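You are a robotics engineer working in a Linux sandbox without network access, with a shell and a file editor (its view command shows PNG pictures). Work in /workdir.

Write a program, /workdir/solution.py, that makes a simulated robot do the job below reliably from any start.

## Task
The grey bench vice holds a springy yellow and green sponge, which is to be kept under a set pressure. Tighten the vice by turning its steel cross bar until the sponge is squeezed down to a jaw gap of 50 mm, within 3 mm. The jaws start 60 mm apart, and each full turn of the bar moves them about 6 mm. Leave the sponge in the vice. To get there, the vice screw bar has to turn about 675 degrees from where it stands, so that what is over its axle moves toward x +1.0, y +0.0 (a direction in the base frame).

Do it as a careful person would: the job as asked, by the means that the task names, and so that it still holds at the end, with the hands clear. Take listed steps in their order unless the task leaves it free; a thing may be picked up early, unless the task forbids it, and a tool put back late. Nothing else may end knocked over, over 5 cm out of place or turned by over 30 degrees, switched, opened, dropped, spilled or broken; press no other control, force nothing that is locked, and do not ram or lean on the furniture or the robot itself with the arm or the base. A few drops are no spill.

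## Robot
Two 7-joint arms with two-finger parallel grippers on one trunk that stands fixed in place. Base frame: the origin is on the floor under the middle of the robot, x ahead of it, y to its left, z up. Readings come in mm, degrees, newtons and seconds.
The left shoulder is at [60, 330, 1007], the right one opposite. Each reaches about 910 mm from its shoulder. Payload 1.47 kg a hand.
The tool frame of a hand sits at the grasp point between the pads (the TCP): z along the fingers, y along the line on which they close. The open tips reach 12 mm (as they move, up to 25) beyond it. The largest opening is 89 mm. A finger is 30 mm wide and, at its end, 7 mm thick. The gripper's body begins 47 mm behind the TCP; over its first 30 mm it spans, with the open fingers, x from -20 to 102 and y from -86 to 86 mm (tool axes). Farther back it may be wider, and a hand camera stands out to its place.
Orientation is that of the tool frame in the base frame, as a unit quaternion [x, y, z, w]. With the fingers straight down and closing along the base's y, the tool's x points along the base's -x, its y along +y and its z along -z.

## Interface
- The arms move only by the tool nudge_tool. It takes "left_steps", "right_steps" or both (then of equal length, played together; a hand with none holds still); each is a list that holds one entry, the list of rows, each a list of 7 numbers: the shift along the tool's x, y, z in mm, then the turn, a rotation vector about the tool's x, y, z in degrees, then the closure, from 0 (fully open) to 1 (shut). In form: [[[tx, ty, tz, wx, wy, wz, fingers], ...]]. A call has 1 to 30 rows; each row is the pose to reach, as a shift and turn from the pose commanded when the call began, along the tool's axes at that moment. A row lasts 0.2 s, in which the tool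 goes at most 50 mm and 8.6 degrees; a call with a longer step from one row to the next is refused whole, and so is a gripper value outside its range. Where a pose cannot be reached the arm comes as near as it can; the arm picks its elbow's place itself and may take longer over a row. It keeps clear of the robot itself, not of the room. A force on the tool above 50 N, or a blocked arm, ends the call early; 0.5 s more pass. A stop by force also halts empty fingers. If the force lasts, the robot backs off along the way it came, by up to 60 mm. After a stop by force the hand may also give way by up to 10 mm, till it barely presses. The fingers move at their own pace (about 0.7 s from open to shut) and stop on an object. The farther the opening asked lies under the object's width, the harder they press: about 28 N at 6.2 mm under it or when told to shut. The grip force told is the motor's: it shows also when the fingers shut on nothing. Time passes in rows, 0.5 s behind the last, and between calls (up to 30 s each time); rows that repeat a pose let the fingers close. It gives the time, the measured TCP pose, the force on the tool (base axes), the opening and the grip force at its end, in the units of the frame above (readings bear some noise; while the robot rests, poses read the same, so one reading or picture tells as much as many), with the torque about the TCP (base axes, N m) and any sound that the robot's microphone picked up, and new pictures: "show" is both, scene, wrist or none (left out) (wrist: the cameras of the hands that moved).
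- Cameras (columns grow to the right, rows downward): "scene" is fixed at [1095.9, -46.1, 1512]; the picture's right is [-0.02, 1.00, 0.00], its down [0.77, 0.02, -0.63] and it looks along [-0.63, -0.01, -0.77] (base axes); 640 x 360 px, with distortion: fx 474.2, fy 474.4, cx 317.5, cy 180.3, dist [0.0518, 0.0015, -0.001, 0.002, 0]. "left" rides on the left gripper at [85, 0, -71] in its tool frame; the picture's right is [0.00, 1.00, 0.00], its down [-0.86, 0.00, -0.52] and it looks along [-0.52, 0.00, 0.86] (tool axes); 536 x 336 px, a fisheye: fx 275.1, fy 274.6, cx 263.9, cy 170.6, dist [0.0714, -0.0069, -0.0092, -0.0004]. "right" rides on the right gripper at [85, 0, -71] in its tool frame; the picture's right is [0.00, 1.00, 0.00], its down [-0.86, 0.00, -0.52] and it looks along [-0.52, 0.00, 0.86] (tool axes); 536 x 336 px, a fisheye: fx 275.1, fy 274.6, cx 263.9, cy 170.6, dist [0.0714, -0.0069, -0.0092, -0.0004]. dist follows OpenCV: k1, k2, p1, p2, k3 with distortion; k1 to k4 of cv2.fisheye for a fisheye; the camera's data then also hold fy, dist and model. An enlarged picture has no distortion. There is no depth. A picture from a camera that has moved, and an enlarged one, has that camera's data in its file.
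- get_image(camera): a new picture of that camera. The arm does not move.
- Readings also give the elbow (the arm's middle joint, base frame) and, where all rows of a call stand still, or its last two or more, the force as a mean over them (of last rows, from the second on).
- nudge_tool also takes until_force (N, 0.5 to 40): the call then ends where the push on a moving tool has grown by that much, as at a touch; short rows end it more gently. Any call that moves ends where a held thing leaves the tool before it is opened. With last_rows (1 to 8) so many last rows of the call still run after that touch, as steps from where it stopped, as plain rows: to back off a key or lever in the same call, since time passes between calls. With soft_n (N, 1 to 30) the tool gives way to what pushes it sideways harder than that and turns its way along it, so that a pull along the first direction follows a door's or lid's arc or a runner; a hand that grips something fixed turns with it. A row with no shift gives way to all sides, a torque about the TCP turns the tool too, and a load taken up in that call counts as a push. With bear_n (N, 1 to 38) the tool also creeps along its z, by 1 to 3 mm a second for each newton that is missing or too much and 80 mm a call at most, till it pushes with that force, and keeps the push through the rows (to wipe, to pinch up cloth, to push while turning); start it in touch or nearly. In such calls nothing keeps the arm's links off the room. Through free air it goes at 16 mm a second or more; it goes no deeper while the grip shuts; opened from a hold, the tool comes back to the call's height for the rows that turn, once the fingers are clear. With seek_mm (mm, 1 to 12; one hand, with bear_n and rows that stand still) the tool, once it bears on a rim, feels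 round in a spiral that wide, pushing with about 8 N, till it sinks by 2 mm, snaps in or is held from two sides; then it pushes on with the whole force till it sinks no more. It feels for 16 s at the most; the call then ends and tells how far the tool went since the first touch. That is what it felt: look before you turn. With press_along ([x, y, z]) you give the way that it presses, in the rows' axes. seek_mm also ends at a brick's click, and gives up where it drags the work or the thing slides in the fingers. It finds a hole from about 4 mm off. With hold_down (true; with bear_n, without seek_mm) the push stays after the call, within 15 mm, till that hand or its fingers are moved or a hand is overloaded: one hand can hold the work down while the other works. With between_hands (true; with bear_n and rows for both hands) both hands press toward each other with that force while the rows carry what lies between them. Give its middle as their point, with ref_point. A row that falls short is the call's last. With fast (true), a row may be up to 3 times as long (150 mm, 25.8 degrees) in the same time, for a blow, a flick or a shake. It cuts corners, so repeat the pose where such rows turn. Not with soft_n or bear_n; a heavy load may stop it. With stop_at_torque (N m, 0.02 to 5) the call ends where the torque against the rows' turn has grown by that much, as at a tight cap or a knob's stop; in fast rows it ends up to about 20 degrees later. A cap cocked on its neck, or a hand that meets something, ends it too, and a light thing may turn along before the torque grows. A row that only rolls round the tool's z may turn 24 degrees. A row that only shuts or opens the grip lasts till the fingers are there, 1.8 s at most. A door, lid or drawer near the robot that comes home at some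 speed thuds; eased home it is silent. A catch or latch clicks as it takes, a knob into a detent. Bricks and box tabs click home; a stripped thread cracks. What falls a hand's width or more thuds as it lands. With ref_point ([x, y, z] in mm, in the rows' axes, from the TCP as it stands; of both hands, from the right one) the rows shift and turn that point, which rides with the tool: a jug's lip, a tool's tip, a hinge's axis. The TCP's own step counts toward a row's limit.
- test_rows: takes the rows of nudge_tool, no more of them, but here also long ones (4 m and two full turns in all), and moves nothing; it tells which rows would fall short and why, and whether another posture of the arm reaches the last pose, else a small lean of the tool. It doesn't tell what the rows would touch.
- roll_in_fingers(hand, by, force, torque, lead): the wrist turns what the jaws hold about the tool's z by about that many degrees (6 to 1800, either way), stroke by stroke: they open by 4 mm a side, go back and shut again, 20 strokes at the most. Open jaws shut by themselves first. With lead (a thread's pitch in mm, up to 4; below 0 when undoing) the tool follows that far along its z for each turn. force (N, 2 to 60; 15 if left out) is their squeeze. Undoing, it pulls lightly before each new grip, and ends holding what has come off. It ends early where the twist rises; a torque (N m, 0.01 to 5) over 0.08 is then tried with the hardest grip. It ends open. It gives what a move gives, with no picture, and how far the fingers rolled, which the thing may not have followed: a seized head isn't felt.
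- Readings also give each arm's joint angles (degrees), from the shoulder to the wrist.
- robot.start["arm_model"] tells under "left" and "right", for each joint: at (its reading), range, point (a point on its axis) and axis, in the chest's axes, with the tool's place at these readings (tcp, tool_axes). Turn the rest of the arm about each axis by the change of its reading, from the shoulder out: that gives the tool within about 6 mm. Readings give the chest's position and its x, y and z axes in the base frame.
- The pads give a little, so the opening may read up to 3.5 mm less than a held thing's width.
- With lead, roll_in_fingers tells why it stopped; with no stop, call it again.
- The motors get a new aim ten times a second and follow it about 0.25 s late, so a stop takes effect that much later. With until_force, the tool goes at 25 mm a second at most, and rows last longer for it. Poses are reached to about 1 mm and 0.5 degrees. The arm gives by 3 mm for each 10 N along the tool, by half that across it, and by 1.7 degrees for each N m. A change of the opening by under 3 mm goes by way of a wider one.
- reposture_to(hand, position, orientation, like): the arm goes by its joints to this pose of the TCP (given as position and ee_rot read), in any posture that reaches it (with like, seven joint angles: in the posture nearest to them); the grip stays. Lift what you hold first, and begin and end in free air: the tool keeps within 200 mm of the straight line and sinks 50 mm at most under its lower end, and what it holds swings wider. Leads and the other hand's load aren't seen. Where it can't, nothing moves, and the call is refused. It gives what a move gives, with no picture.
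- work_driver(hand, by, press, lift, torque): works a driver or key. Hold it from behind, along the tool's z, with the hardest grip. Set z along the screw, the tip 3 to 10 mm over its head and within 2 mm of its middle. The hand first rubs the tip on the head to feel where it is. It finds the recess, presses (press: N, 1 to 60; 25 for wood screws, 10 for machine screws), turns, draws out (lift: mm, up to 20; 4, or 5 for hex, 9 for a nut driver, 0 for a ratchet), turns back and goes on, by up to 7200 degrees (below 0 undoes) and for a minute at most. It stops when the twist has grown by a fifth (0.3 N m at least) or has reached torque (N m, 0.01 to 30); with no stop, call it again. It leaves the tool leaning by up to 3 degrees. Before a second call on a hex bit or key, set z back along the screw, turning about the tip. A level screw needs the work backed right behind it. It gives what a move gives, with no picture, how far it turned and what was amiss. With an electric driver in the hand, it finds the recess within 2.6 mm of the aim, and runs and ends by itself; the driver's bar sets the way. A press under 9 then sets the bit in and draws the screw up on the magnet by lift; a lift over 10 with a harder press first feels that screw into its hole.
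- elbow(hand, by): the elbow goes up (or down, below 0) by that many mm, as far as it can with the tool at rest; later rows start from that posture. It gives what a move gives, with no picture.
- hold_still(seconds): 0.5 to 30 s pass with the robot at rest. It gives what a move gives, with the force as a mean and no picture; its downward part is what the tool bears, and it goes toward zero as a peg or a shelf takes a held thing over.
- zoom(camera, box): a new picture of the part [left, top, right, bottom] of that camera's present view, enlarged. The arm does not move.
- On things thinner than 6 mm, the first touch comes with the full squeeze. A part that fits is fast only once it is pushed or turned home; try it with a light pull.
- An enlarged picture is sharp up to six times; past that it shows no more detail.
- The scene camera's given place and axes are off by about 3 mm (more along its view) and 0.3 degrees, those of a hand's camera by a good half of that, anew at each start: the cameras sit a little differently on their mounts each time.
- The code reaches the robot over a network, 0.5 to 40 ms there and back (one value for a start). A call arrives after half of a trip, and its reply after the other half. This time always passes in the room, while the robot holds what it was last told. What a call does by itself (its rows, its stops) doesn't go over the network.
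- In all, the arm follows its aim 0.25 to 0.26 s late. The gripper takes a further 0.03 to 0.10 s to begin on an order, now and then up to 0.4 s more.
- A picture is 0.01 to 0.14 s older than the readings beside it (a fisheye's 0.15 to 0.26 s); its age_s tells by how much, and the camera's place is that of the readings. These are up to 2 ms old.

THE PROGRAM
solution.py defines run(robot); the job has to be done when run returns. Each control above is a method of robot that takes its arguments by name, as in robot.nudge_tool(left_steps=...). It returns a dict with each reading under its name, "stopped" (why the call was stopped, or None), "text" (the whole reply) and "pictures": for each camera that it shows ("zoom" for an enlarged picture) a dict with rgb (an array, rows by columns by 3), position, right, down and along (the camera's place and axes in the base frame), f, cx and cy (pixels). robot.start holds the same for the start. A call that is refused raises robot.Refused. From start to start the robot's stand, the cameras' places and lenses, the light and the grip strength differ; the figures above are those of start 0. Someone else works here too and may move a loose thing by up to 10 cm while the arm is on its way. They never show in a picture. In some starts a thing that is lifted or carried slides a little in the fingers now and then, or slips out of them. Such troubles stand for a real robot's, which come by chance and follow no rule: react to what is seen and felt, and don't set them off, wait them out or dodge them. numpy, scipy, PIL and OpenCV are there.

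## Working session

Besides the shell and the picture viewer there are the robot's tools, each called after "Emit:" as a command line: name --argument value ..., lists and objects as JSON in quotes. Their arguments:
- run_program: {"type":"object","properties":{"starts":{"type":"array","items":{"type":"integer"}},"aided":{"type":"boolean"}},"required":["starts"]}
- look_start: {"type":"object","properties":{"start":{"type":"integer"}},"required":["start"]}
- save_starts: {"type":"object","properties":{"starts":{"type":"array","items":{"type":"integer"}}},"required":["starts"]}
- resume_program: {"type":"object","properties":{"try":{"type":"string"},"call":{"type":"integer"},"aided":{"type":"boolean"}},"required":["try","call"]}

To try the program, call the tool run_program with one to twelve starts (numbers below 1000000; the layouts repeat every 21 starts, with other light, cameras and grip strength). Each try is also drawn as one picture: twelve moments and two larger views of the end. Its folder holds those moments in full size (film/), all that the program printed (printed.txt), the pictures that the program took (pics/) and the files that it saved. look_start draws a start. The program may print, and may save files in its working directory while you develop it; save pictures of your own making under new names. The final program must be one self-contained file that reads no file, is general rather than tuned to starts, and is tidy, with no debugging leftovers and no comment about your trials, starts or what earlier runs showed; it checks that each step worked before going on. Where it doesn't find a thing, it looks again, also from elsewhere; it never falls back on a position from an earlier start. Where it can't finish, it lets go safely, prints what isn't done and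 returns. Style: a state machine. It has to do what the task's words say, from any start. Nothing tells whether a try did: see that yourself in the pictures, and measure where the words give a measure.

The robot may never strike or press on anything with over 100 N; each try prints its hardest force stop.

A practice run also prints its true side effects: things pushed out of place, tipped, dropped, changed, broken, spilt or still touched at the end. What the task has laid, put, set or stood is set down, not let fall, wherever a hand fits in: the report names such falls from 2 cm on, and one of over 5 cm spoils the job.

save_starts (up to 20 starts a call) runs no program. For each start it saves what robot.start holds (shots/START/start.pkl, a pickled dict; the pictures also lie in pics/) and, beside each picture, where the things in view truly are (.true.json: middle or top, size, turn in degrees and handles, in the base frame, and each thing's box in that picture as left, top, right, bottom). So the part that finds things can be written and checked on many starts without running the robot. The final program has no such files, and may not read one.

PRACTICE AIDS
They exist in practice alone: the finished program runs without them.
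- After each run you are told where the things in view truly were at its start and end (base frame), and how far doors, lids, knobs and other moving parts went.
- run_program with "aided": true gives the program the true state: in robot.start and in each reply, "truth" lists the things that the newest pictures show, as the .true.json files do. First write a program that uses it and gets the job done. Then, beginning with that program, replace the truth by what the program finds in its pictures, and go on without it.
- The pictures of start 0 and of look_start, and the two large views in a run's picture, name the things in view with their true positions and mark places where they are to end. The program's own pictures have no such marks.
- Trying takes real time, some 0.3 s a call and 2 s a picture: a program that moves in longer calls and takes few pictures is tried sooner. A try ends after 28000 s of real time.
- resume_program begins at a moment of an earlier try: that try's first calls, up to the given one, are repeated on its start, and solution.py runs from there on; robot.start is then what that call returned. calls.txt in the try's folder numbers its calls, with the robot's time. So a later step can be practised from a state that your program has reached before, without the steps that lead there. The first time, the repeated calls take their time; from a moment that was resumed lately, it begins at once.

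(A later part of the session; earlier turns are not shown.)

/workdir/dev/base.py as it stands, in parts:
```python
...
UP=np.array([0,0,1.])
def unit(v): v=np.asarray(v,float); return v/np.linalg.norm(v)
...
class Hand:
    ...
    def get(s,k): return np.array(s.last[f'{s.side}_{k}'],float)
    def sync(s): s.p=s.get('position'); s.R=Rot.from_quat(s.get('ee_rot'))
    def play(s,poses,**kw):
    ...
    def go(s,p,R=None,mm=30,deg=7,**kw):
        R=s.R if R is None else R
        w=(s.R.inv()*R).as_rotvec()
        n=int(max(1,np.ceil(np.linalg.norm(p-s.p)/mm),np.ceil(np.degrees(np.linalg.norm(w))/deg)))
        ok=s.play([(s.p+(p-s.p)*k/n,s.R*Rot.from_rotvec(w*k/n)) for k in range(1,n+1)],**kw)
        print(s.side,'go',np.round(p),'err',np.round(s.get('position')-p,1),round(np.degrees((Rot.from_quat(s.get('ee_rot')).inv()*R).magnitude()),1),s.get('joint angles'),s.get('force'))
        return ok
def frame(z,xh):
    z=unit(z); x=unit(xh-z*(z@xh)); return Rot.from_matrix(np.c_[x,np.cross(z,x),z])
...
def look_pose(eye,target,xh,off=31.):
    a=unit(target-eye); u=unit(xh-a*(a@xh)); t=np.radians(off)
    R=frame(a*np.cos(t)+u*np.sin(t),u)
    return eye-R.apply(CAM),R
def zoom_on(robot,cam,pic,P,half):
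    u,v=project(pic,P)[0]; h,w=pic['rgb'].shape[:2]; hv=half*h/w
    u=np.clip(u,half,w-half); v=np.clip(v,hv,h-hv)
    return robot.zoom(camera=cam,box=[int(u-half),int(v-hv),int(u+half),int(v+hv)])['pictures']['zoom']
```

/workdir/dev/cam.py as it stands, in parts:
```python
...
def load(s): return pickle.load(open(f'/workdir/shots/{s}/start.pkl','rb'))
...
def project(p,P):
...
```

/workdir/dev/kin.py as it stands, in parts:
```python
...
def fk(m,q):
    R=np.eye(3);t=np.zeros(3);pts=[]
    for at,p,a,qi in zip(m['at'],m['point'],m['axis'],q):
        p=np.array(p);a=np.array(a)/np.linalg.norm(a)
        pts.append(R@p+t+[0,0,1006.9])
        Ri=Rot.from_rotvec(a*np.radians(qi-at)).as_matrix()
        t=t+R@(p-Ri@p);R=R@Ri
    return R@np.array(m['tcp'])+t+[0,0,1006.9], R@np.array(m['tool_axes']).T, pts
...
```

Emit:
run_program --starts '[0]' --aided true

```text
start 0: the program ran to its end; ended at 79 s after 43 calls; force stops 0; side effects: none; picture: runs/004_start0/film.png
truly, at the start (base frame, mm): vice screw bar middle [780.0, 30.0, 846.0], turned to 3600.0 degrees (shut 0.0, open 4680.0); sponge middle [779.0, 140.0, 878.0]; vice jaw middle [780.0, 104.0, 870.0], slid to 60.0 (shut 0.0, open 80.0)
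truly, at the end (base frame, mm): vice screw bar middle [780.0, 41.0, 846.0], turned to 2911.2 degrees (shut 0.0, open 4680.0); sponge middle [779.0, 140.0, 878.0]; vice jaw middle [780.0, 116.0, 870.0], slid to 48.5 (shut 0.0, open 80.0); tape measure middle [970.0, 250.0, 833.0], turned -20.0 degrees; top tool cabinet drawer middle [1006.0, -370.0, 838.0], slid to 0.0 (shut 0.0, open 375.0); blue shop rag middle [801.0, 456.0, 801.0]
truly, parts that move: vice screw bar turns from 0 (shut) to 4680 (open) degrees: 3600 at the start, 2911.2 to 3600 on the way, 2911.2 at the end; vice jaw slides from 0 (shut) to 80 (open) mm: 60 at the start, 48.5 to 60 on the way, 48.5 at the end; top tool cabinet drawer slides from 0 (shut) to 375 (open) mm: 0 at the start, 0 to 0 on the way, 0 at the end; second tool cabinet drawer slides from 0 (shut) to 375 (open) mm: 0 at the start, 0 to 0 on the way, 0 at the end
4 -0.1] [ -32.3  112.    94.    96.4   33.4   -7.4 -145. ] 0.0 [3581.6, 59.7]
-45 F [-0.6 -1.  -1. ] Ft -1.1 M [-0.02  0.02  0.01] err [-1.3  1.3 -0.7] [ -30.5  105.8   94.4   94.2   34.8   -7.  -140.4] 0.0 [3542.2, 59.0]
0 F [-2.6  1.3  0. ] Ft -2.6 M [-0.03  0.03  0.02] err [-1.1  2.   0.2] [ -25.2   97.7   90.8   83.1   40.4    0.2 -138.1] 0.0 [3498.6, 58.3]
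45 F [-1.8  1.8  1.3] Ft -2.2 M [0.02 0.02 0.02] err [-1.4  2.4  0.1] [ -18.2   95.5   85.8   69.2   38.1    8.8 -132.1] 0.0 [3448.5, 57.5, 0.0]
90 F [-0.1 -1.5  3.5] Ft -3.5 M [ 0.02 -0.01  0.01] err [ 0.4 -1.   0.2] [ -13.2   98.5   83.9   58.9   35.8   14.7 -130.8] 0.0 [3393.0, 56.5, 0.0]
135 F [ 2.1 -3.6  1.1] Ft -2.3 M [ 0.   -0.01  0.  ] err [-1.3  0.9 -1. ] [ -14.9  103.3   85.6   61.6   35.5   13.9 -136. ] 0.0 [3337.9, 55.6, 0.0]
180 F [ 1.9 -0.8  0. ] Ft -1.9 M [ 0.02  0.03 -0.02] err [-1.4  2.  -0.7] [ -22.   108.6   88.8   74.4   36.1    7.4 -143.9] 0.0 [3294.6, 54.9]
225 F [0.8 1.  0.2] Ft -0.4 M [0.   0.03 0.02] err [ 0.4  0.8 -0.2] [ -28.7  112.3   91.9   87.5   36.3   -0.9 -148.5] 0.0 [3258.2, 54.3]
270 F [ 1.4  0.2 -1.9] Ft -1.9 M [-0.04  0.04 -0.02] err [ 0.3  0.7 -0.3] [ -31.1  111.6   94.6   94.7   36.8   -7.1 -148.1] 0.0 [3220.9, 53.7]
315 F [-0.3 -0.1  0.1] Ft -0.1 M [ 0.01  0.03 -0.01] err [-0.3  1.2 -0.5] [ -29.3  105.8   95.1   92.8   37.9   -7.1 -143.6] 0.0 [3180.2, 53.0]
360 F [-2.   1.6 -0.1] Ft -2.0 M [-0.01  0.05  0.08] err [-1.4  3.3  0. ] [ -24.    97.1   90.6   81.7   43.7    0.6 -140.7] 0.0 [3139.3, 52.3]
405 F [-1.2  2.6  2.2] Ft -2.4 M [0.01 0.03 0.03] err [-1.   2.4  1. ] [ -16.9   94.7   85.1   67.9   41.2    9.3 -134. ] 0.0 [3089.6, 51.5]
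450 F [ 1.  -0.7  2.2] Ft -2.2 M [0.   0.   0.02] err [ 0.1 -1.1 -0.5] [ -11.9   97.7   82.8   57.6   38.7   15.2 -132.4] 0.0 [3032.1, 50.5, 0.0]
495 F [ 1.9 -1.6  2.1] Ft -2.8 M [-0.02  0.    0.03] err [-0.5  0.9 -2.5] [ -13.4  102.6   84.6   59.8   38.5   14.7 -137.7] 0.0 [2978.3, 49.6]
540 F [ 0.7 -1.1  0. ] Ft -0.7 M [-0.01  0.01  0.05] err [-0.8  1.8 -0.9] [ -20.7  107.7   88.3   73.    39.6    8.  -146.2] 0.0 [2935.3, 48.9]
570 F [ 0.9 -0.5 -0.1] Ft -0.8 M [0.03 0.01 0.02] err [-0.9  2.3 -1.1] [ -25.5  111.    91.1   82.3   39.9    2.  -150.7] 0.0 [2911.2, 48.5]
right go [753. -27. 794.] err [-0.6  1.9 -0.5] 0.1 [ -32.6  105.8   84.    83.8   41.8    8.8 -147.2] [0.5 0.3 0.1]
right go [711. -82. 906.] err [-0.5  1.7 -0.4] 0.3 [-4.850e+01  9.590e+01  8.820e+01  1.063e+02  4.590e+01 -1.000e-01
 -1.419e+02] [-0.4  0.4 -1.3]
```

```bash
cd /workdir; head -c 3800 runs/004_start0/printed.txt | grep -v '^left_\|^chest'; ls runs/004_start0/pics/*.png | xargs -n1 basename | tr '\n' ' '
```

```text
left go [ 708.   52. 1065.] err [-8.3  3.2 -0.4] 0.4 [  29.    53.3  -11.4   24.     0.9   93.8 -157.4] [-0.9  0.1  0.6]
left go [ 712.  140. 1072.] err [-8.2  2.1 -1.6] 0.5 [  27.7   27.2  -14.2   69.7    2.    67.2 -164.7] [ 0.2  0.8 -0.6]
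right go [ 580. -202. 1000.] err [-0.2  0.3  0. ] 0.3 [ -85.    82.    94.9  139.3   47.6    4.9 -128.9] [0.2 0.6 0.1]
right go [711. -82. 906.] err [-0.9 -1.6  0.6] 0.2 [ -49.3   96.5   88.   107.1   41.     0.2 -138. ] [0.1 0.1 0.3]
right go [711. -82. 826.] err [-0.  -0.8  0.7] 0.4 [ -48.4  104.8   83.2  102.5   35.7    4.5 -141.9] [-0.4 -0.5  0.5]
right go [767. -37. 846.] err [ 0.  -0.2  1.2] 0.4 [ -33.6  100.4   85.    85.6   37.4    7.9 -137.8] [0.8 1.2 0.1]
STOP stopped in row 19 (right hand): the force on the tool changed by as much as was asked; the commanded pose now lies on the row's line, as far along as the tool got
right go [767.   3. 846.] err [ 0.6 -9.9  0.5] 0.2 [ -29.1  102.2   87.4   82.9   36.6    5.6 -138.7] [ 0.1 -0.9  0.2]
touch [767.9  -7.3 846.5] [  0.61806234 -14.94684569   0.5       ] time: 18.9
right_position: [767.9, -7.3, 846.5]
right_ee_rot: [0.617, 0.344, 0.619, -0.343]
right_force: [0.1, -0.9, 0.2]
right_moment: [0.01, 0.0, -0.04]
right_opening: 0.0
right_grip_force: 22.4
right_joint angles: [-29.1, 102.2, 87.4, 82.9, 36.6, 5.6, -138.7]
right_elbow: [335.1, -425.1, 942.3]
right joints allow a turn about the tool's z of: [330.0, -90.0]
stopped in row 19 (right hand): the force on the tool changed by as much as was asked; the commanded pose now lies on the row's line, as far along as the tool got
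right go [767. -27. 846.] err [-0.8  2.3  0.2] 0.0 [ -32.   101.6   86.3   85.    36.4    6.5 -138. ] [ 0.6  0.9 -0.7]
right go [729. -27. 808.] err [-0.1  1.5  0.1] 0.0 [ -37.4  109.1   86.6   92.8   34.7    3.  -144.2] [ 0.3 -0.4 -0.1]
right go [729.  22. 808.] err [-0.1  1.8 -0.4] 0.1 [ -29.6  112.6   91.3   88.4   32.8   -0.5 -145.5] [ 0.7  0.5 -0.2]
-90 F [ 1.1  0.6 -2.2] Ft -2.2 M [-0.01  0.01 -0.02] err [-2.4  2.4 -0.1] [ -32.3  112.    94.    96.4   33.4   -7.4 -145. ] 0.0 [3581.6, 59.7]
-45 F [-0.6 -1.  -1. ] Ft -1.1 M [-0.02  0.02  0.01] err [-1.3  1.3 -0.7] [ -30.5  105.8   94.4   94.2   34.8   -7.  -140.4] 0.0 [3542.2, 59.0]
0 F [-2.6  1.3  0. ] Ft -2.6 M [-0.03  0.03  0.02] err [-1.1  2.   0.2] [ -25.2   97.7   90.8   83.1   40.4    0.2 -138.1] 0.0 [3498.6, 58.3]
45 F [-1.8  1.8  1.3] Ft -2.2 M [0.02 0.02 0.02] err [-1.4  2.4  0.1] [ -18.2   95.5   85.8   69.2   38.1    8.8 -132.1] 0.0 [3448.5, 57.5, 0.0]
90 F [-0.1 -1.5  3.5] Ft -3.5 M [ 0.02 -0.01  0.01] err [ 0.4 -1.   0.2] [ -13.2   98.5   83.9   58.9   35.8   14.7 -130.8] 0.0 [3393.0, 56.5, 0.0]
135 F [ 2.1 -3.6  1.1] Ft -2.3 M [ 0.   -0.01  0.  ] err [-1.3  0.9 -1. ] [ -14.9  103.3   85.6   61.6   35.5   13.9 -136. ] 0.0 [3337.9, 55.6, 0.0]
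180 F [ 1.9 -0.8  0. ] Ft -1.9 M [ 0.02  0.03 -0.02] err [-1.4  2.  -0.7] [ -22.   108.6   88.8   74.4   36.1    7.4 -143.9] 0.0 [3294.6, 54.9]
225 F [0.8 1.  0.2] Ft -0.4 M [0.   0.03 0.02] err [ 0.4  0.8 -0.2] [ -28.7  112.3   91.9   87.5   36.3   -0.9 -148.5] 0.0 [3258.2, 54.3]
270 F [ 1.4  0.2 -1.9] Ft -1.9 M [-0.04  0.04 -0.02] err [ 0.3  0.7 -0.3] [ -31.1  111.6   94.6   94.7   36.8   -7.1 -148.1] 0.0 [3220.9, 53.7]
315 F [-0.3 -0.1  0.1] Ft -0.1 M [ 0.01  0.03 -0.01] err [-0.3  1.2 -0.5] [ -29.3  105.8   95.1   92.8   37.9   -7.1 -143.6] 0.0 [3180.2, 53.0]
360 F [-2.   1.6 -0.1] Ft -2.0
000_left.png 000_right.png 000_scene.png 002_left.png 003_zoom.png 005_left.png 006_zoom.png 010_right.png 011_zoom.png 013_right.png 014_zoom.png 018_zoom.png 026_right.png 026_scene.png 029_right.png 029_scene.png 033_right.png 033_scene.png 037_right.png 037_scene.png 040_right.png 040_scene.png 046_right.png 047_zoom.png 048_left.png 049_zoom.png 
```

View /workdir/runs/004_start0/film.png

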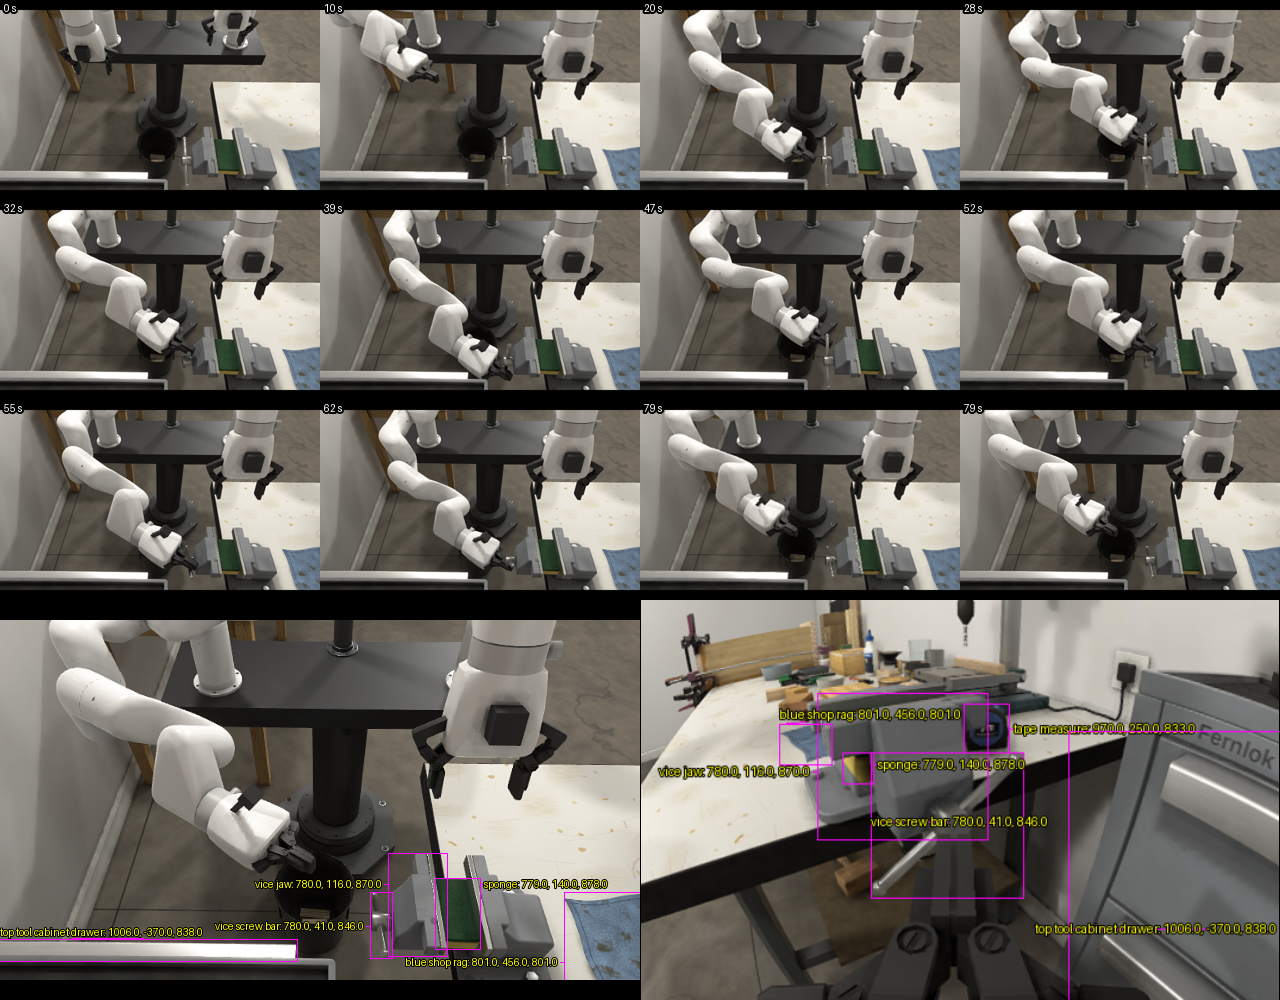

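```bash
cd /workdir; python3 -c "
import cv2,numpy as np
d='runs/004_start0/pics/'
ims=[cv2.imread(d+n+'.png') for n in ['003_zoom','006_zoom','011_zoom','014_zoom','047_zoom','049_zoom']]
print([i.shape for i in ims])
h=max(i.shape[0] for i in ims);w=max(i.shape[1] for i in ims)
ims=[cv2.copyMakeBorder(i,0,h-i.shape[0],0,w-i.shape[1],0) for i in ims]
cv2.imwrite('m.png',np.vstack([np.hstack(ims[k:k+2]) for k in (0,2,4)]))
"; cat runs/004_start0/pics/011_zoom.json;  cat runs/004_start0/pics/010_right.json
```

```text
[(536, 536, 3), (536, 536, 3), (536, 536, 3), (536, 536, 3), (536, 536, 3), (536, 536, 3)]
{"position": [673.2, -144.2, 991.4], "right": [0.8487, -0.5289, 0.0018], "down": [-0.2707, -0.4374, -0.8576], "along": [0.4543, 0.7274, -0.5143], "f": 428.0, "cx": 269.7, "cy": 225.4, "age_s": 0.228}{"position": [673.2, -144.2, 991.4], "right": [0.8487, -0.5289, 0.0018], "down": [-0.2707, -0.4374, -0.8576], "along": [0.4544, 0.7274, -0.5143], "f": 275.1, "cx": 263.9, "cy": 170.6, "fy": 274.6, "dist": [0.0714, -0.0069, -0.0092, -0.0004], "model": "fisheye", "age_s": 0.208}
```

View /workdir/m.png

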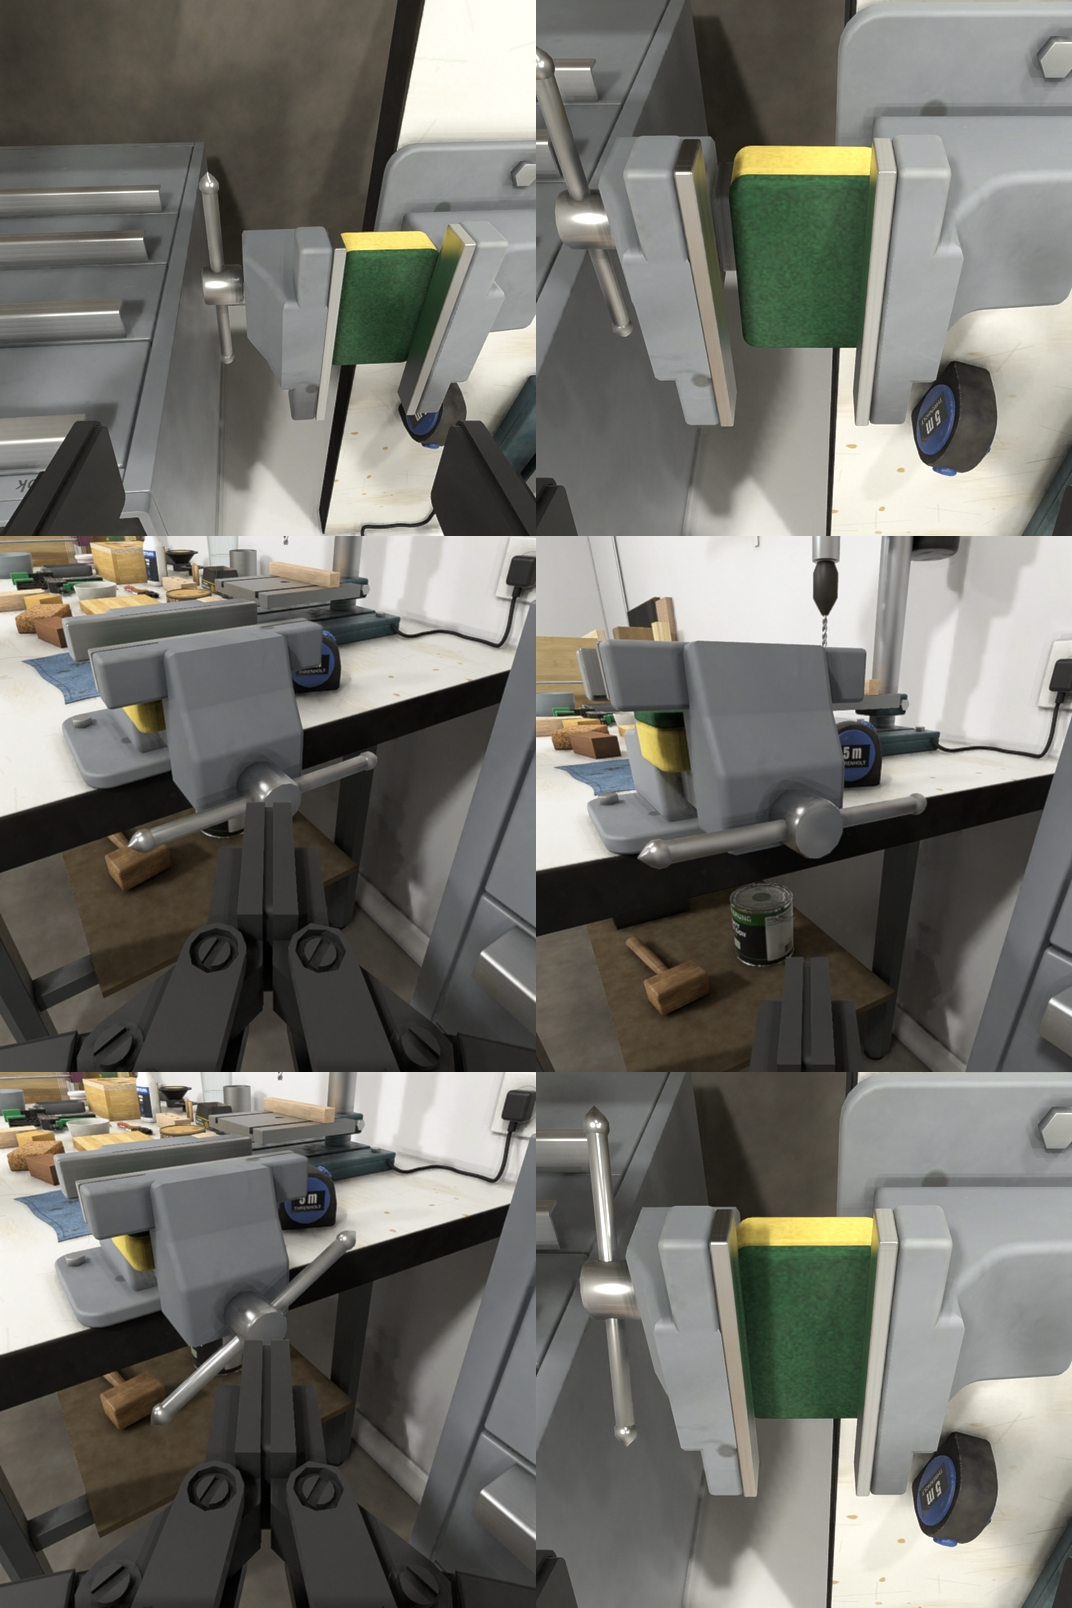

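```bash
cd /workdir; cat > dev/t3.py <<'EOF'
from kin import *
m=load(0)['arm_model']['right']
t=np.radians(35); z=np.array([np.sin(t),np.cos(t),0]); x=np.array([0,0,1.]); R=np.c_[x,np.cross(z,x),z]
for j3 in (0,25,45,65):
    def ik3(p,q0):
        lo,hi=np.array(m['range']).T
        def f(q):
            pp,RR,_=fk(m,q); return np.r_[pp-p,Rot.from_matrix(RR@R.T).as_rotvec()*300,(q[2]-j3)]
        s=least_squares(f,q0,bounds=(lo,hi)); return s.x,np.linalg.norm(s.fun)
    q=np.array([0,30,j3,90,100,60,-140.])
    for H in ([780,28,846],[730,-72,846]):
        H=np.array(H)
        for name,p in [('stage',H-z*280+[0,0,120]),('front',H-z*130)]+[(a,H+52*np.array([np.cos(np.radians(a)),0,np.sin(np.radians(a))])-10*z) for a in (0,180,270)]:
            q,e=ik3(p,q); print(j3,name,np.round(p),np.round(q),round(e,1),np.round(fk(m,q)[2][3]))
EOF
cd dev; python3 t3.py
```

```text
0 stage [ 619. -201.  966.] [  -8.   17.    0.  130.  113.   75. -149.] 0.0 [ 193. -348. 1273.]
0 front [705. -78. 846.] [   8.   46.    0.  104.  129.   70. -157.] 0.0 [ 304. -296. 1174.]
0 0 [826.  20. 846.] [  17.   71.   -0.   57.  128.   52. -142.] 0.0 [ 342. -246. 1055.]
0 180 [722.  20. 846.] [  18.   51.    0.   93.  138.   62. -157.] 0.0 [ 308. -248. 1150.]
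0 270 [774.  20. 794.] [  17.   67.   -0.   73.  135.   60. -153.] 0.0 [ 337. -245. 1074.]
0 stage [ 569. -301.  966.] [ -24.   14.   -0.  134.   99.   84. -148.] 0.0 [ 169. -379. 1279.]
0 front [ 655. -178.  846.] [  -5.   39.    0.  117.  118.   78. -159.] 0.0 [ 285. -348. 1201.]
0 0 [776. -80. 846.] [   7.   56.    0.   85.  125.   65. -149.] 0.0 [ 329. -295. 1129.]
0 180 [672. -80. 846.] [   8.   42.    0.  112.  130.   73. -160.] 0.0 [ 292. -298. 1191.]
0 270 [724. -80. 794.] [   7.   56.   -0.   96.  129.   71. -158.] 0.0 [ 330. -295. 1128.]
25 stage [ 619. -201.  966.] [ -31.   18.   25.  129.  110.   69. -151.] 0.0 [ 189. -382. 1270.]
25 front [705. -78. 846.] [ -13.   49.   25.  103.  119.   58. -165.] 0.0 [ 312. -366. 1161.]
25 0 [826.  20. 846.] [   5.   74.   25.   56.  110.   41. -147.] 0.0 [ 352. -284. 1044.]
25 180 [722.  20. 846.] [  -1.   55.   25.   91.  127.   51. -167.] 0.0 [ 328. -313. 1136.]
25 270 [774.  20. 794.] [   1.   71.   25.   71.  119.   48. -161.] 0.0 [ 352. -301. 1060.]
25 stage [ 569. -301.  966.] [ -48.   15.   25.  134.   96.   79. -149.] 0.0 [ 158. -405. 1278.]
25 front [ 655. -178.  846.] [ -27.   43.   25.  116.  110.   65. -164.] 0.0 [ 278. -418. 1189.]
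25 0 [776. -80. 846.] [ -10.   59.   25.   84.  112.   52. -156.] 0.0 [ 336. -357. 1115.]
25 180 [672. -80. 846.] [ -14.   45.   25.  111.  121.   61. -168.] 0.0 [ 300. -369. 1179.]
25 270 [724. -80. 794.] [ -13.   60.   25.   94.  116.   57. -166.] 0.0 [ 336. -370. 1112.]
45 stage [ 619. -201.  966.] [ -49.   23.   45.  128.  106.   62. -153.] 0.0 [ 185. -419. 1262.]
45 front [705. -78. 846.] [ -29.   59.   45.  101.  110.   45. -171.] 0.0 [ 314. -426. 1128.]
45 0 [826.  20. 846.] [  -3.   79.   45.   55.   94.   32. -149.] 0.0 [ 356. -310. 1025.]
45 180 [722.  20. 846.] [ -15.   64.   45.   89.  118.   39. -175.] 0.0 [ 340. -366. 1103.]
45 270 [774.  20. 794.] [  -9.   78.   45.   70.  105.   36. -166.] 0.0 [ 357. -340. 1031.]
45 stage [ 569. -301.  966.] [ -67.   19.   45.  134.   93.   73. -149.] 0.0 [ 145. -434. 1272.]
45 front [ 655. -178.  846.] [ -45.   52.   45.  115.  101.   52. -168.] 0.0 [ 267. -482. 1158.]
45 0 [776. -80. 846.] [ -23.   67.   45.   83.   99.   40. -159.] 0.0 [ 337. -405. 1086.]
45 180 [672. -80. 846.] [ -31.   55.   45.  109.  113.   48. -174.] 0.0 [ 303. -433. 1146.]
45 270 [724. -80. 794.] [ -27.   69.   45.   92.  104.   43. -171.] 0.0 [ 333. -427. 1076.]
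65 stage [ 619. -201.  966.] [ -66.   35.   65.  128.  100.   49. -156.] 0.0 [ 179. -481. 1234.]
65 front [705. -78. 846.] [ -40.   75.   64.  100.   97.   27. -175.] 1.7 [ 310. -481. 1063.]
65 0 [826.  20. 846.] [  -9.   87.   65.   55.   73.   22. -148.] 0.0 [ 358. -330.  998.]
65 180 [722.  20. 846.] [ -22.   73.   59.   86.  106.   29. -175.] 12.3 [ 344. -397. 1064.]
65 270 [774.  20. 794.] [ -17.   89.   65.   69.   87.   23. -168.] 0.0 [ 355. -369.  989.]
65 stage [ 569. -301.  966.] [ -84.   29.   65.  134.   87.   61. -149.] 0.0 [ 123. -486. 1252.]
65 front [ 655. -178.  846.] [ -59.   71.   65.  115.   86.   31. -170.] 0.0 [ 246. -550. 1082.]
65 0 [776. -80. 846.] [ -32.   80.   65.   83.   81.   25. -159.] 0.0 [ 333. -445. 1034.]
65 180 [672. -80. 846.] [ -41.   66.   59.  107.  103.   35. -175.] 11.8 [ 300. -478. 1101.]
65 270 [724. -80. 794.] [ -38.   85.   65.   92.   87.   25. -173.] 0.0 [ 320. -474. 1009.]
```

```bash
cd /workdir; cat > dev/aided2.py <<'EOF'
def run(robot):
    t={x['name']:x for x in robot.start['truth']}
    H=np.array(t['vice screw bar']['handles'][0]); S=np.array(t['sponge']['centre']); S[2]=t['sponge']['top_z']
    L=Hand(robot,'left'); Rh=Hand(robot,'right')
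    X=np.array([1.,0,0]); Y=np.array([0,1.,0])
    def snap(hand,tg,half):
        hand.last=robot.hold_still(seconds=0.5); hand.sync()
        pic=robot.get_image(camera=hand.side)['pictures'][hand.side]
        if half: zoom_on(robot,hand.side,pic,tg,half)
    def view(hand,eye,tg,xh,off,half):
        hand.go(*look_pose(eye,tg,xh,off)); snap(hand,tg,half)
    zoom_on(robot,'scene',robot.start['pictures']['scene'],H+[0,60,20],110)
    L.go(np.array([430,170,1120.]),frame([np.sin(.45),0,-np.cos(.45)],-X)); snap(L,S,0)
    view(L,H+[-230,0,215],H+[0,35,25],-X,30,110)
    view(L,S+[-210,0,190],S+[0,0,10],-X,30,85)
    th=np.radians(35); z=np.array([np.sin(th),np.cos(th),0]); Rc=frame(z,UP)*Rot.from_rotvec([0,0,15],degrees=True)
    Rh.grip=1.; Rh.play([(Rh.p,Rh.R)]*4)
    p=H-z*320+[0,0,140]
    Rh.last=robot.reposture_to(hand='right',position=list(map(float,p)),orientation=list(map(float,Rc.as_quat())),like=[-15,18,0,130,105,78,-135])
    print(Rh.last['text']); Rh.sync()
    Rh.go(p,Rc)
    Rh.go(H-z*130+[0,0,-10]); snap(Rh,H+[0,15,15],130)
    TIP=24; r=52; depth=13
    def at(a,d): return H+r*(X*np.sin(np.radians(a))+UP*np.cos(np.radians(a)))+z*(depth/z[1]-TIP)+Y*d
    a0=-150
    Rh.go(at(a0,-45)); Rh.go(at(a0,0),mm=5,until_force=6)
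    a=a0; aend=-90-15+int(400+robot.start['left_position'][0]*10%200)
    while a<aend:
        angs=np.arange(a+5,a+61,5); angs=angs[angs<=aend+4]
        ok=Rh.play([(at(b,max(0,b+105)/60),Rc) for b in angs],until_force=15)
        a=angs[-1]; F=Rh.get('force'); tg=X*np.cos(np.radians(a))-UP*np.sin(np.radians(a))
        print(a,'F',F,'Ft',round(F@tg,1),'err',np.round(Rh.get('position')-Rh.p,1),Rh.get('joint angles'),'lead',[round(3600-x['now']-90-a,1) for x in Rh.last['truth'] if x['name']=='vice screw bar'])
        if a==90: zoom_on(robot,'scene',robot.start['pictures']['scene'],H+[0,-60,0],110)
        if not ok: break
    d=(a+105)/60
    Rh.play([(at(b,d),Rc) for b in (a-5,a-10,a-15)])
    Rh.go(at(a-15,-45),mm=10)
    Rh.go(H-z*130+[0,0,-10]); snap(Rh,H+[0,15,15],130)
    snap(L,S+[0,0,10],85)
    view(L,H+[-230,0,215],H+[0,35,25],-X,30,110)
EOF
cat dev/base.py dev/aided2.py > solution.py
```

```text
(no output)
```

Emit:
run_program --starts '[3,10]' --aided true

```text
start 3: the program ran to its end; ended at 60 s after 45 calls; force stops 0; side effects: none; picture: runs/005_start3/film.png
truly, at the start (base frame, mm): vice screw bar middle [780.0, 30.0, 846.0], turned to 3600.0 degrees (shut 0.0, open 4680.0); sponge middle [779.0, 140.0, 878.0]; vice jaw middle [780.0, 104.0, 870.0], slid to 60.0 (shut 0.0, open 80.0)
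truly, at the end (base frame, mm): vice screw bar middle [780.0, 39.0, 846.0], turned to 3041.2 degrees (shut 0.0, open 4680.0); vice jaw middle [780.0, 114.0, 870.0], slid to 50.7 (shut 0.0, open 80.0); sponge middle [779.0, 140.0, 878.0]; tape measure middle [970.0, 250.0, 833.0], turned -20.0 degrees; top tool cabinet drawer middle [1006.0, -370.0, 838.0], slid to 0.0 (shut 0.0, open 375.0); second tool cabinet drawer middle [1006.0, -370.0, 687.0], slid to 0.0 (shut 0.0, open 375.0)
truly, parts that move: vice screw bar turns from 0 (shut) to 4680 (open) degrees: 3600 at the start, 3041.2 to 3600 on the way, 3041.2 at the end; vice jaw slides from 0 (shut) to 80 (open) mm: 60 at the start, 50.7 to 60 on the way, 50.7 at the end; top tool cabinet drawer slides from 0 (shut) to 375 (open) mm: 0 at the start, 0 to 0 on the way, 0 at the end; second tool cabinet drawer slides from 0 (shut) to 375 (open) mm: 0 at the start, 0 to 0 on the way, 0 at the end
ning: 0.0
right_grip_force: 22.3
right_joint angles: [-12.7, 11.4, -0.2, 133.3, 108.2, 77.7, -131.6]
right_elbow: [165.5, -352.2, 1284.1]
chest position: [-0.0, 0.1, 1006.9]
chest axes: [[1.0, 0.0, 0.0], [0.0, 1.0, 0.0], [0.0, 0.0, 1.0]]
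right go [ 596. -234.  986.] err [-0.3 -0.3  0.1] 0.2 [ -12.7   11.4   -0.2  133.3  108.2   77.7 -131.6] [-0.4 -0.1 -0.4]
right go [705. -78. 836.] err [-0.5  1.3  0.6] 0.3 [   1.3   47.6    7.7  103.2  126.    67.2 -145.3] [0.1 1.1 0.2]
right go [749. -24. 801.] err [ 0.8 -0.8 -1.1] 0.2 [   6.8   60.5    8.2   85.1  128.1   61.6 -143.6] [ 0.2 -0.2  0. ]
right go [749.  21. 801.] err [ 1.  -1.5 -0.2] 0.0 [  10.5   62.5    9.8   80.9  131.2   57.6 -144.7] [-0.1  0.6 -0.3]
-90 F [-0.9  0.6 -1.5] Ft -1.5 err [ 1.8 -0.8 -1.8] [   9.5   52.6   11.3   91.6  132.8   57.  -146. ] lead [np.float64(22.9)]
-30 F [-1.5  1.4 -0.9] Ft -1.7 err [ 1.2 -1.  -0.7] [  10.1   50.4   10.9   86.9  130.1   52.6 -139.8] lead [np.float64(23.6)]
30 F [-2.2  1.2  2.5] Ft -3.2 err [-0.4 -0.5 -1.2] [  12.    59.4    8.8   70.5  125.1   49.  -131.7] lead [np.float64(22.6)]
90 F [ 0.4 -1.3  5.7] Ft -5.7 err [ 2.6 -3.8  3.7] [  13.3   71.6    6.9   55.   122.1   48.4 -126.8] lead [np.float64(17.3)]
150 F [ 1.3 -2.4  1.5] Ft -1.9 err [ 1.3 -3.  -1. ] [  12.    72.3    9.    61.8  125.7   51.6 -135.5] lead [np.float64(23.9)]
210 F [ 2.  -1.5 -0.4] Ft -1.9 err [ 0.8 -0.6 -1.6] [   9.6   63.2   12.    80.   130.3   55.7 -145.3] lead [np.float64(22.2)]
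270 F [ 0.2  1.5 -1.7] Ft -1.7 err [ 0.8 -0.4 -1. ] [   8.3   53.1   13.8   91.   132.4   55.5 -147.1] lead [np.float64(22.8)]
330 F [-0.7  1.   0. ] Ft -0.6 err [ 0.8 -1.1  0.2] [   9.    50.9   13.3   86.2  129.6   51.1 -140.8] lead [np.float64(23.5)]
390 F [-1.  -0.8  2.3] Ft -2.0 err [ 0.6 -0.6 -0.5] [  11.3   60.3   10.9   69.1  124.1   47.5 -132.1] lead [np.float64(22.8)]
STOP stopped in row 12 (right hand): the force on the tool changed by as much as was asked; the commanded pose now lies on the row's line, as far along as the tool got
450 F [-0.1 -2.1  1.3] Ft -1.3 err [0. 0. 0.] [  12.9   71.9    9.    54.4  121.    46.9 -127.4] lead [np.float64(18.6)]
right go [826. -24. 859.] err [-0.9  2.2  0.9] 0.4 [   7.7   65.7    9.2   64.5  120.1   51.6 -129.5] [-0.5 -0.7 -0.7]
right go [705. -78. 836.] err [-0.1  1.4  1.5] 0.3 [  -2.1   47.8   11.9  103.1  124.8   64.9 -146.9] [ 0.8 -0.2 -0.5]
left go [ 654.   35. 1024.] err [ 0.8  1.3 -0.6] 0.3 [  45.4   29.4  -18.4   74.8  -11.    64.9 -147.8] [0.2 1.8 0. ]

start 10: the program ran to its end; ended at 59 s after 44 calls; force stops 0; side effects: none; picture: runs/005_start10/film.png
truly, at the start (base frame, mm): vice screw bar middle [730.0, -70.0, 846.0], turned to 3600.0 degrees (shut 0.0, open 4680.0); sponge middle [729.0, 40.0, 878.0]; vice jaw middle [730.0, 5.0, 870.0], slid to 60.0 (shut 0.0, open 80.0); blue shop rag middle [751.0, 357.0, 801.0]
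truly, at the end (base frame, mm): vice screw bar middle [730.0, -62.0, 846.0], turned to 3122.6 degrees (shut 0.0, open 4680.0); vice jaw middle [730.0, 13.0, 870.0], slid to 52.0 (shut 0.0, open 80.0); sponge middle [729.0, 40.0, 878.0]; top tool cabinet drawer middle [956.0, -470.0, 838.0], slid to 0.0 (shut 0.0, open 375.0); tape measure middle [920.0, 150.0, 833.0], turned -20.0 degrees; second tool cabinet drawer middle [956.0, -470.0, 687.0], slid to 0.0 (shut 0.0, open 375.0)
truly, parts that move: vice screw bar turns from 0 (shut) to 4680 (open) degrees: 3600 at the start, 3122.6 to 3600 on the way, 3122.6 at the end; vice jaw slides from 0 (shut) to 80 (open) mm: 60 at the start, 52 to 60 on the way, 52 at the end; top tool cabinet drawer slides from 0 (shut) to 375 (open) mm: 0 at the start, 0 to 0 on the way, 0 at the end; second tool cabinet drawer slides from 0 (shut) to 375 (open) mm: 0 at the start, 0 to 0 on the way, 0 at the end
_grip_force: 0.2
left_joint angles: [27.7, 18.3, 3.3, 86.3, -12.6, 59.6, -144.5]
left_elbow: [185.1, 263.0, 1271.6]
right_position: [546.4, -334.1, 985.9]
right_ee_rot: [0.665, 0.243, 0.579, -0.405]
right_force: [-0.8, -0.3, 0.8]
right_moment: [-0.03, 0.03, -0.01]
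right_opening: 0.1
right_grip_force: 22.7
right_joint angles: [-22.9, 9.7, -7.7, 135.9, 94.4, 88.4, -130.6]
right_elbow: [152.1, -376.5, 1288.8]
chest position: [-0.1, -0.1, 1007.2]
chest axes: [[1.0, -0.0001, -0.0001], [0.0001, 1.0, 0.0], [0.0001, 0.0, 1.0]]
right go [ 546. -334.  986.] err [-0.4 -0.3  0.1] 0.2 [ -22.9    9.6   -7.7  135.9   94.4   88.4 -130.6] [-0.4  0.1  0.2]
right go [ 655. -178.  836.] err [-0.1  0.5  0.1] 0.3 [  -8.7   41.     4.4  116.4  116.8   76.7 -146.4] [ 0.4  0.1 -0.1]
right go [ 699. -124.  801.] err [1.  0.3 0.5] 0.1 [  -3.5   51.6    6.7  103.   121.3   71.5 -146.2] [ 1.2  0.6 -0.7]
right go [699. -79. 801.] err [0.8 0.3 1. ] 0.1 [  -0.2   52.3    9.   101.7  125.4   68.1 -148.1] [ 0.1 -0.6 -0.3]
-90 F [ 0.7 -0.3 -1. ] Ft -1.0 err [ 0.4  0.3 -0.1] [  -1.1   42.5   10.2  111.2  126.5   67.7 -148.5] lead [np.float64(24.3)]
-30 F [0.2 0.4 0.2] Ft 0.3 err [-0.5  0.4 -0.3] [  -0.5   39.1   10.2  107.8  125.2   63.7 -142.6] lead [np.float64(24.0)]
30 F [-1.5  1.4 -0.3] Ft -1.1 err [-0.3 -0.2  0.5] [   1.    46.3    9.    94.5  122.2   60.5 -136.9] lead [np.float64(21.5)]
90 F [-2.  -4.6  5.7] Ft -5.7 err [ 0.9 -3.7  2.3] [   1.8   56.2    7.8   84.2  121.    60.7 -136. ] lead [np.float64(19.7)]
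150 F [ 1.3 -2.3  1.2] Ft -1.7 err [ 0.3 -3.  -0.9] [   1.1   59.     8.5   88.1  123.1   64.  -142.6] lead [np.float64(25.2)]
210 F [ 1.5 -0.3 -0.9] Ft -1.7 err [-0.   0.1  0. ] [  -0.5   52.6   10.1  101.5  125.4   67.4 -149.1] lead [np.float64(24.4)]
270 F [-0.4  0.7 -1.9] Ft -1.9 err [1.2 0.2 0.9] [  -1.5   42.7   11.5  110.8  126.7   66.7 -148.9] lead [np.float64(25.7)]
330 F [-1.7  1.7 -1.4] Ft -2.2 err [-0.5 -0.8  1. ] [  -1.    39.2   11.5  107.5  125.2   62.8 -143. ] lead [np.float64(21.8)]
365 F [-0.9 -1.1  1.4] Ft -1.0 err [-0.2 -0.3  1.5] [   0.    42.5   10.8  100.1  123.6   60.6 -139.3] lead [np.float64(22.3)]
right go [ 716. -124.  897.] err [-0.7 -0.6 -0.5] 0.2 [  -4.5   39.7    8.7  105.6  119.6   65.7 -138.5] [ 0.  -0.4 -0.4]
right go [ 655. -178.  836.] err [-0.8 -0.8 -1.4] 0.2 [ -10.3   41.3    5.9  116.3  116.1   76.  -146.9] [ 0.1 -0.1  0.3]
left go [ 604.  -65. 1024.] err [0.6 0.7 1.8] 0.4 [  40.3   34.2    3.8   64.3  -23.9   74.5 -133.3] [-0.1  0.4  1.1]
```

```bash
cd /workdir; ls runs/005_start3/pics/*.png | xargs -n1 basename | tr '\n' ' '; echo; ls runs/005_start10/pics/*.png | xargs -n1 basename | tr '\n' ' '; cat > dev/mont.py <<'EOF'
import sys,cv2,numpy as np
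n=int(sys.argv[1]); ims=[cv2.imread(f) for f in sys.argv[2:]]
h=max(i.shape[0] for i in ims);w=max(i.shape[1] for i in ims)
ims=[cv2.copyMakeBorder(i,0,h-i.shape[0],0,w-i.shape[1],0) for i in ims]
while len(ims)%n: ims.append(np.zeros_like(ims[0]))
cv2.imwrite('/workdir/m.png',np.vstack([np.hstack(ims[k:k+n]) for k in range(0,len(ims),n)]))
EOF
python3 dev/mont.py 2 $(ls runs/005_start3/pics/*zoom.png | sed -n 5p) $(ls runs/005_start10/pics/*zoom.png | sed -n 5p) runs/004_start0/pics/029_right.png runs/004_start0/pics/029_scene.png
```

```text
000_left.png 000_right.png 000_scene.png 001_zoom.png 004_left.png 008_left.png 009_zoom.png 012_left.png 013_zoom.png 021_right.png 022_zoom.png 031_zoom.png 046_right.png 047_zoom.png 049_left.png 050_zoom.png 054_left.png 055_zoom.png 
000_left.png 000_right.png 000_scene.png 001_zoom.png 004_left.png 008_left.png 009_zoom.png 012_left.png 013_zoom.png 021_right.png 022_zoom.png 031_zoom.png 044_right.png 045_zoom.png 048_left.png 049_zoom.png 052_left.png 053_zoom.png 
```

View /workdir/m.png

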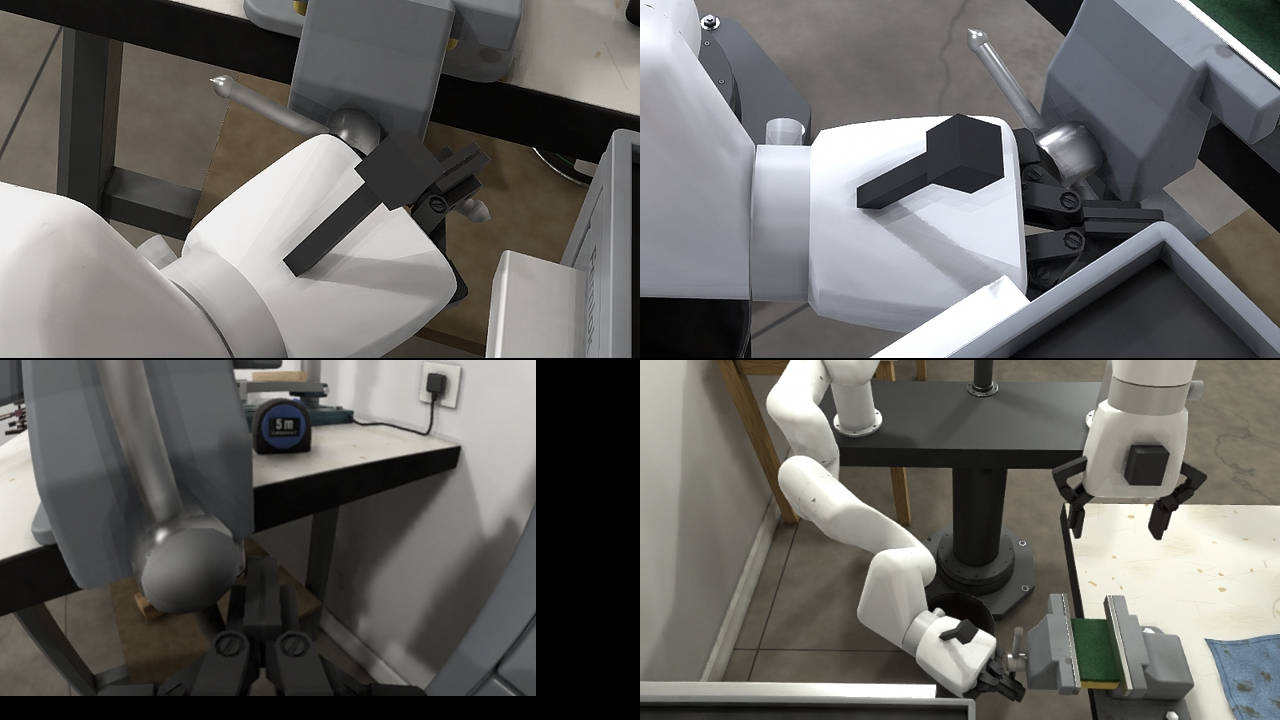

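```bash
cd /workdir; cat > dev/aided3.py <<'EOF'
def run(robot):
    Rh=Hand(robot,'right'); Rh.grip=1.
    sc=robot.start['pictures']['scene']
    p=np.array([600,-150,1050.]); v=unit(sc['position']-p)
    R=frame(-UP+v*(UP@v),-v)
    for k,RR in enumerate((R,R*Rot.from_rotvec([0,0,90],degrees=True))):
        Rh.go(p,RR); Rh.last=robot.hold_still(seconds=0.5); Rh.sync()
        z=zoom_on(robot,'scene',sc,p-RR.apply([0,0,70]),170)
        pickle.dump((z,Rh.p,Rh.R),open(f'hand{k}.pkl','wb'))
EOF
cat dev/base.py dev/aided3.py > solution.py
```

```text
(no output)
```

Emit:
run_program --starts '[17]' --aided true

```text
start 17: the program ran to its end; ended at 7 s after 6 calls; force stops 0; side effects: none; picture: runs/006_start17/film.png
truly, at the start (base frame, mm): vice screw bar middle [730.0, -20.0, 846.0], turned to 3600.0 degrees (shut 0.0, open 4680.0); sponge middle [729.0, 90.0, 878.0]; vice jaw middle [730.0, 54.0, 870.0], slid to 60.0 (shut 0.0, open 80.0)
truly, at the end (base frame, mm): vice screw bar middle [730.0, -20.0, 846.0], turned to 3600.0 degrees (shut 0.0, open 4680.0); vice jaw middle [730.0, 54.0, 870.0], slid to 60.0 (shut 0.0, open 80.0); sponge middle [729.0, 90.0, 878.0]
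truly, parts that move: vice screw bar turns from 0 (shut) to 4680 (open) degrees: 3600 at the start, 3600 to 3600 on the way, 3600 at the end; vice jaw slides from 0 (shut) to 80 (open) mm: 60 at the start, 60 to 60 on the way, 60 at the end
right go [ 600. -150. 1050.] err [-0.3 -1.3  0.7] 0.2 [  81.6  -14.   -62.2  127.5  -36.8   19.9 -150.1] [0.3 0.4 0.9]
right go [ 600. -150. 1050.] err [-0.7  1.4 -1. ] 0.2 [ 63.7  -9.  -44.9 128.6 -24.2  17.1 -68.9] [ 0.4 -1.2 -0.2]
```

```bash
cd /workdir; cat > dev/t4.py <<'EOF'
import sys,glob; sys.path.insert(0,'dev')
from cam import *
out=[]
for k in (0,1):
    z,p,R=pickle.load(open(glob.glob(f'runs/006_start17/**/hand{k}.pkl',recursive=True)[0],'rb'))
    s=2.2; a=np.arange(-120,120,1/s); b=np.arange(-200,40,1/s); A,B=np.meshgrid(a,b)
    P=np.zeros(A.shape+(3,)); P[...,1-k]=A; P[...,2]=B
    uv=project(z,p+R.apply(P.reshape(-1,3))).reshape(A.shape+(2,)).astype(np.float32)
    im=cv2.remap(z['rgb'][:,:,::-1].copy(),uv[...,0],uv[...,1],cv2.INTER_CUBIC)
    im=(255*(im/255.)**0.6).astype(np.uint8)
    for g in range(-120,121,20):
        cv2.line(im,(int((g+120)*s),0),(int((g+120)*s),999),(0,255,0),1); cv2.putText(im,str(g),(int((g+120)*s),12),0,.35,(0,0,255))
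    for g in range(-200,41,20):
        cv2.line(im,(0,int((g+200)*s)),(999,int((g+200)*s)),(0,255,0),1); cv2.putText(im,str(g),(0,int((g+200)*s)),0,.35,(0,0,255))
    out.append(im)
cv2.imwrite('m.png',np.hstack(out))
EOF
python3 dev/t4.py
```

```text
(no output)
```

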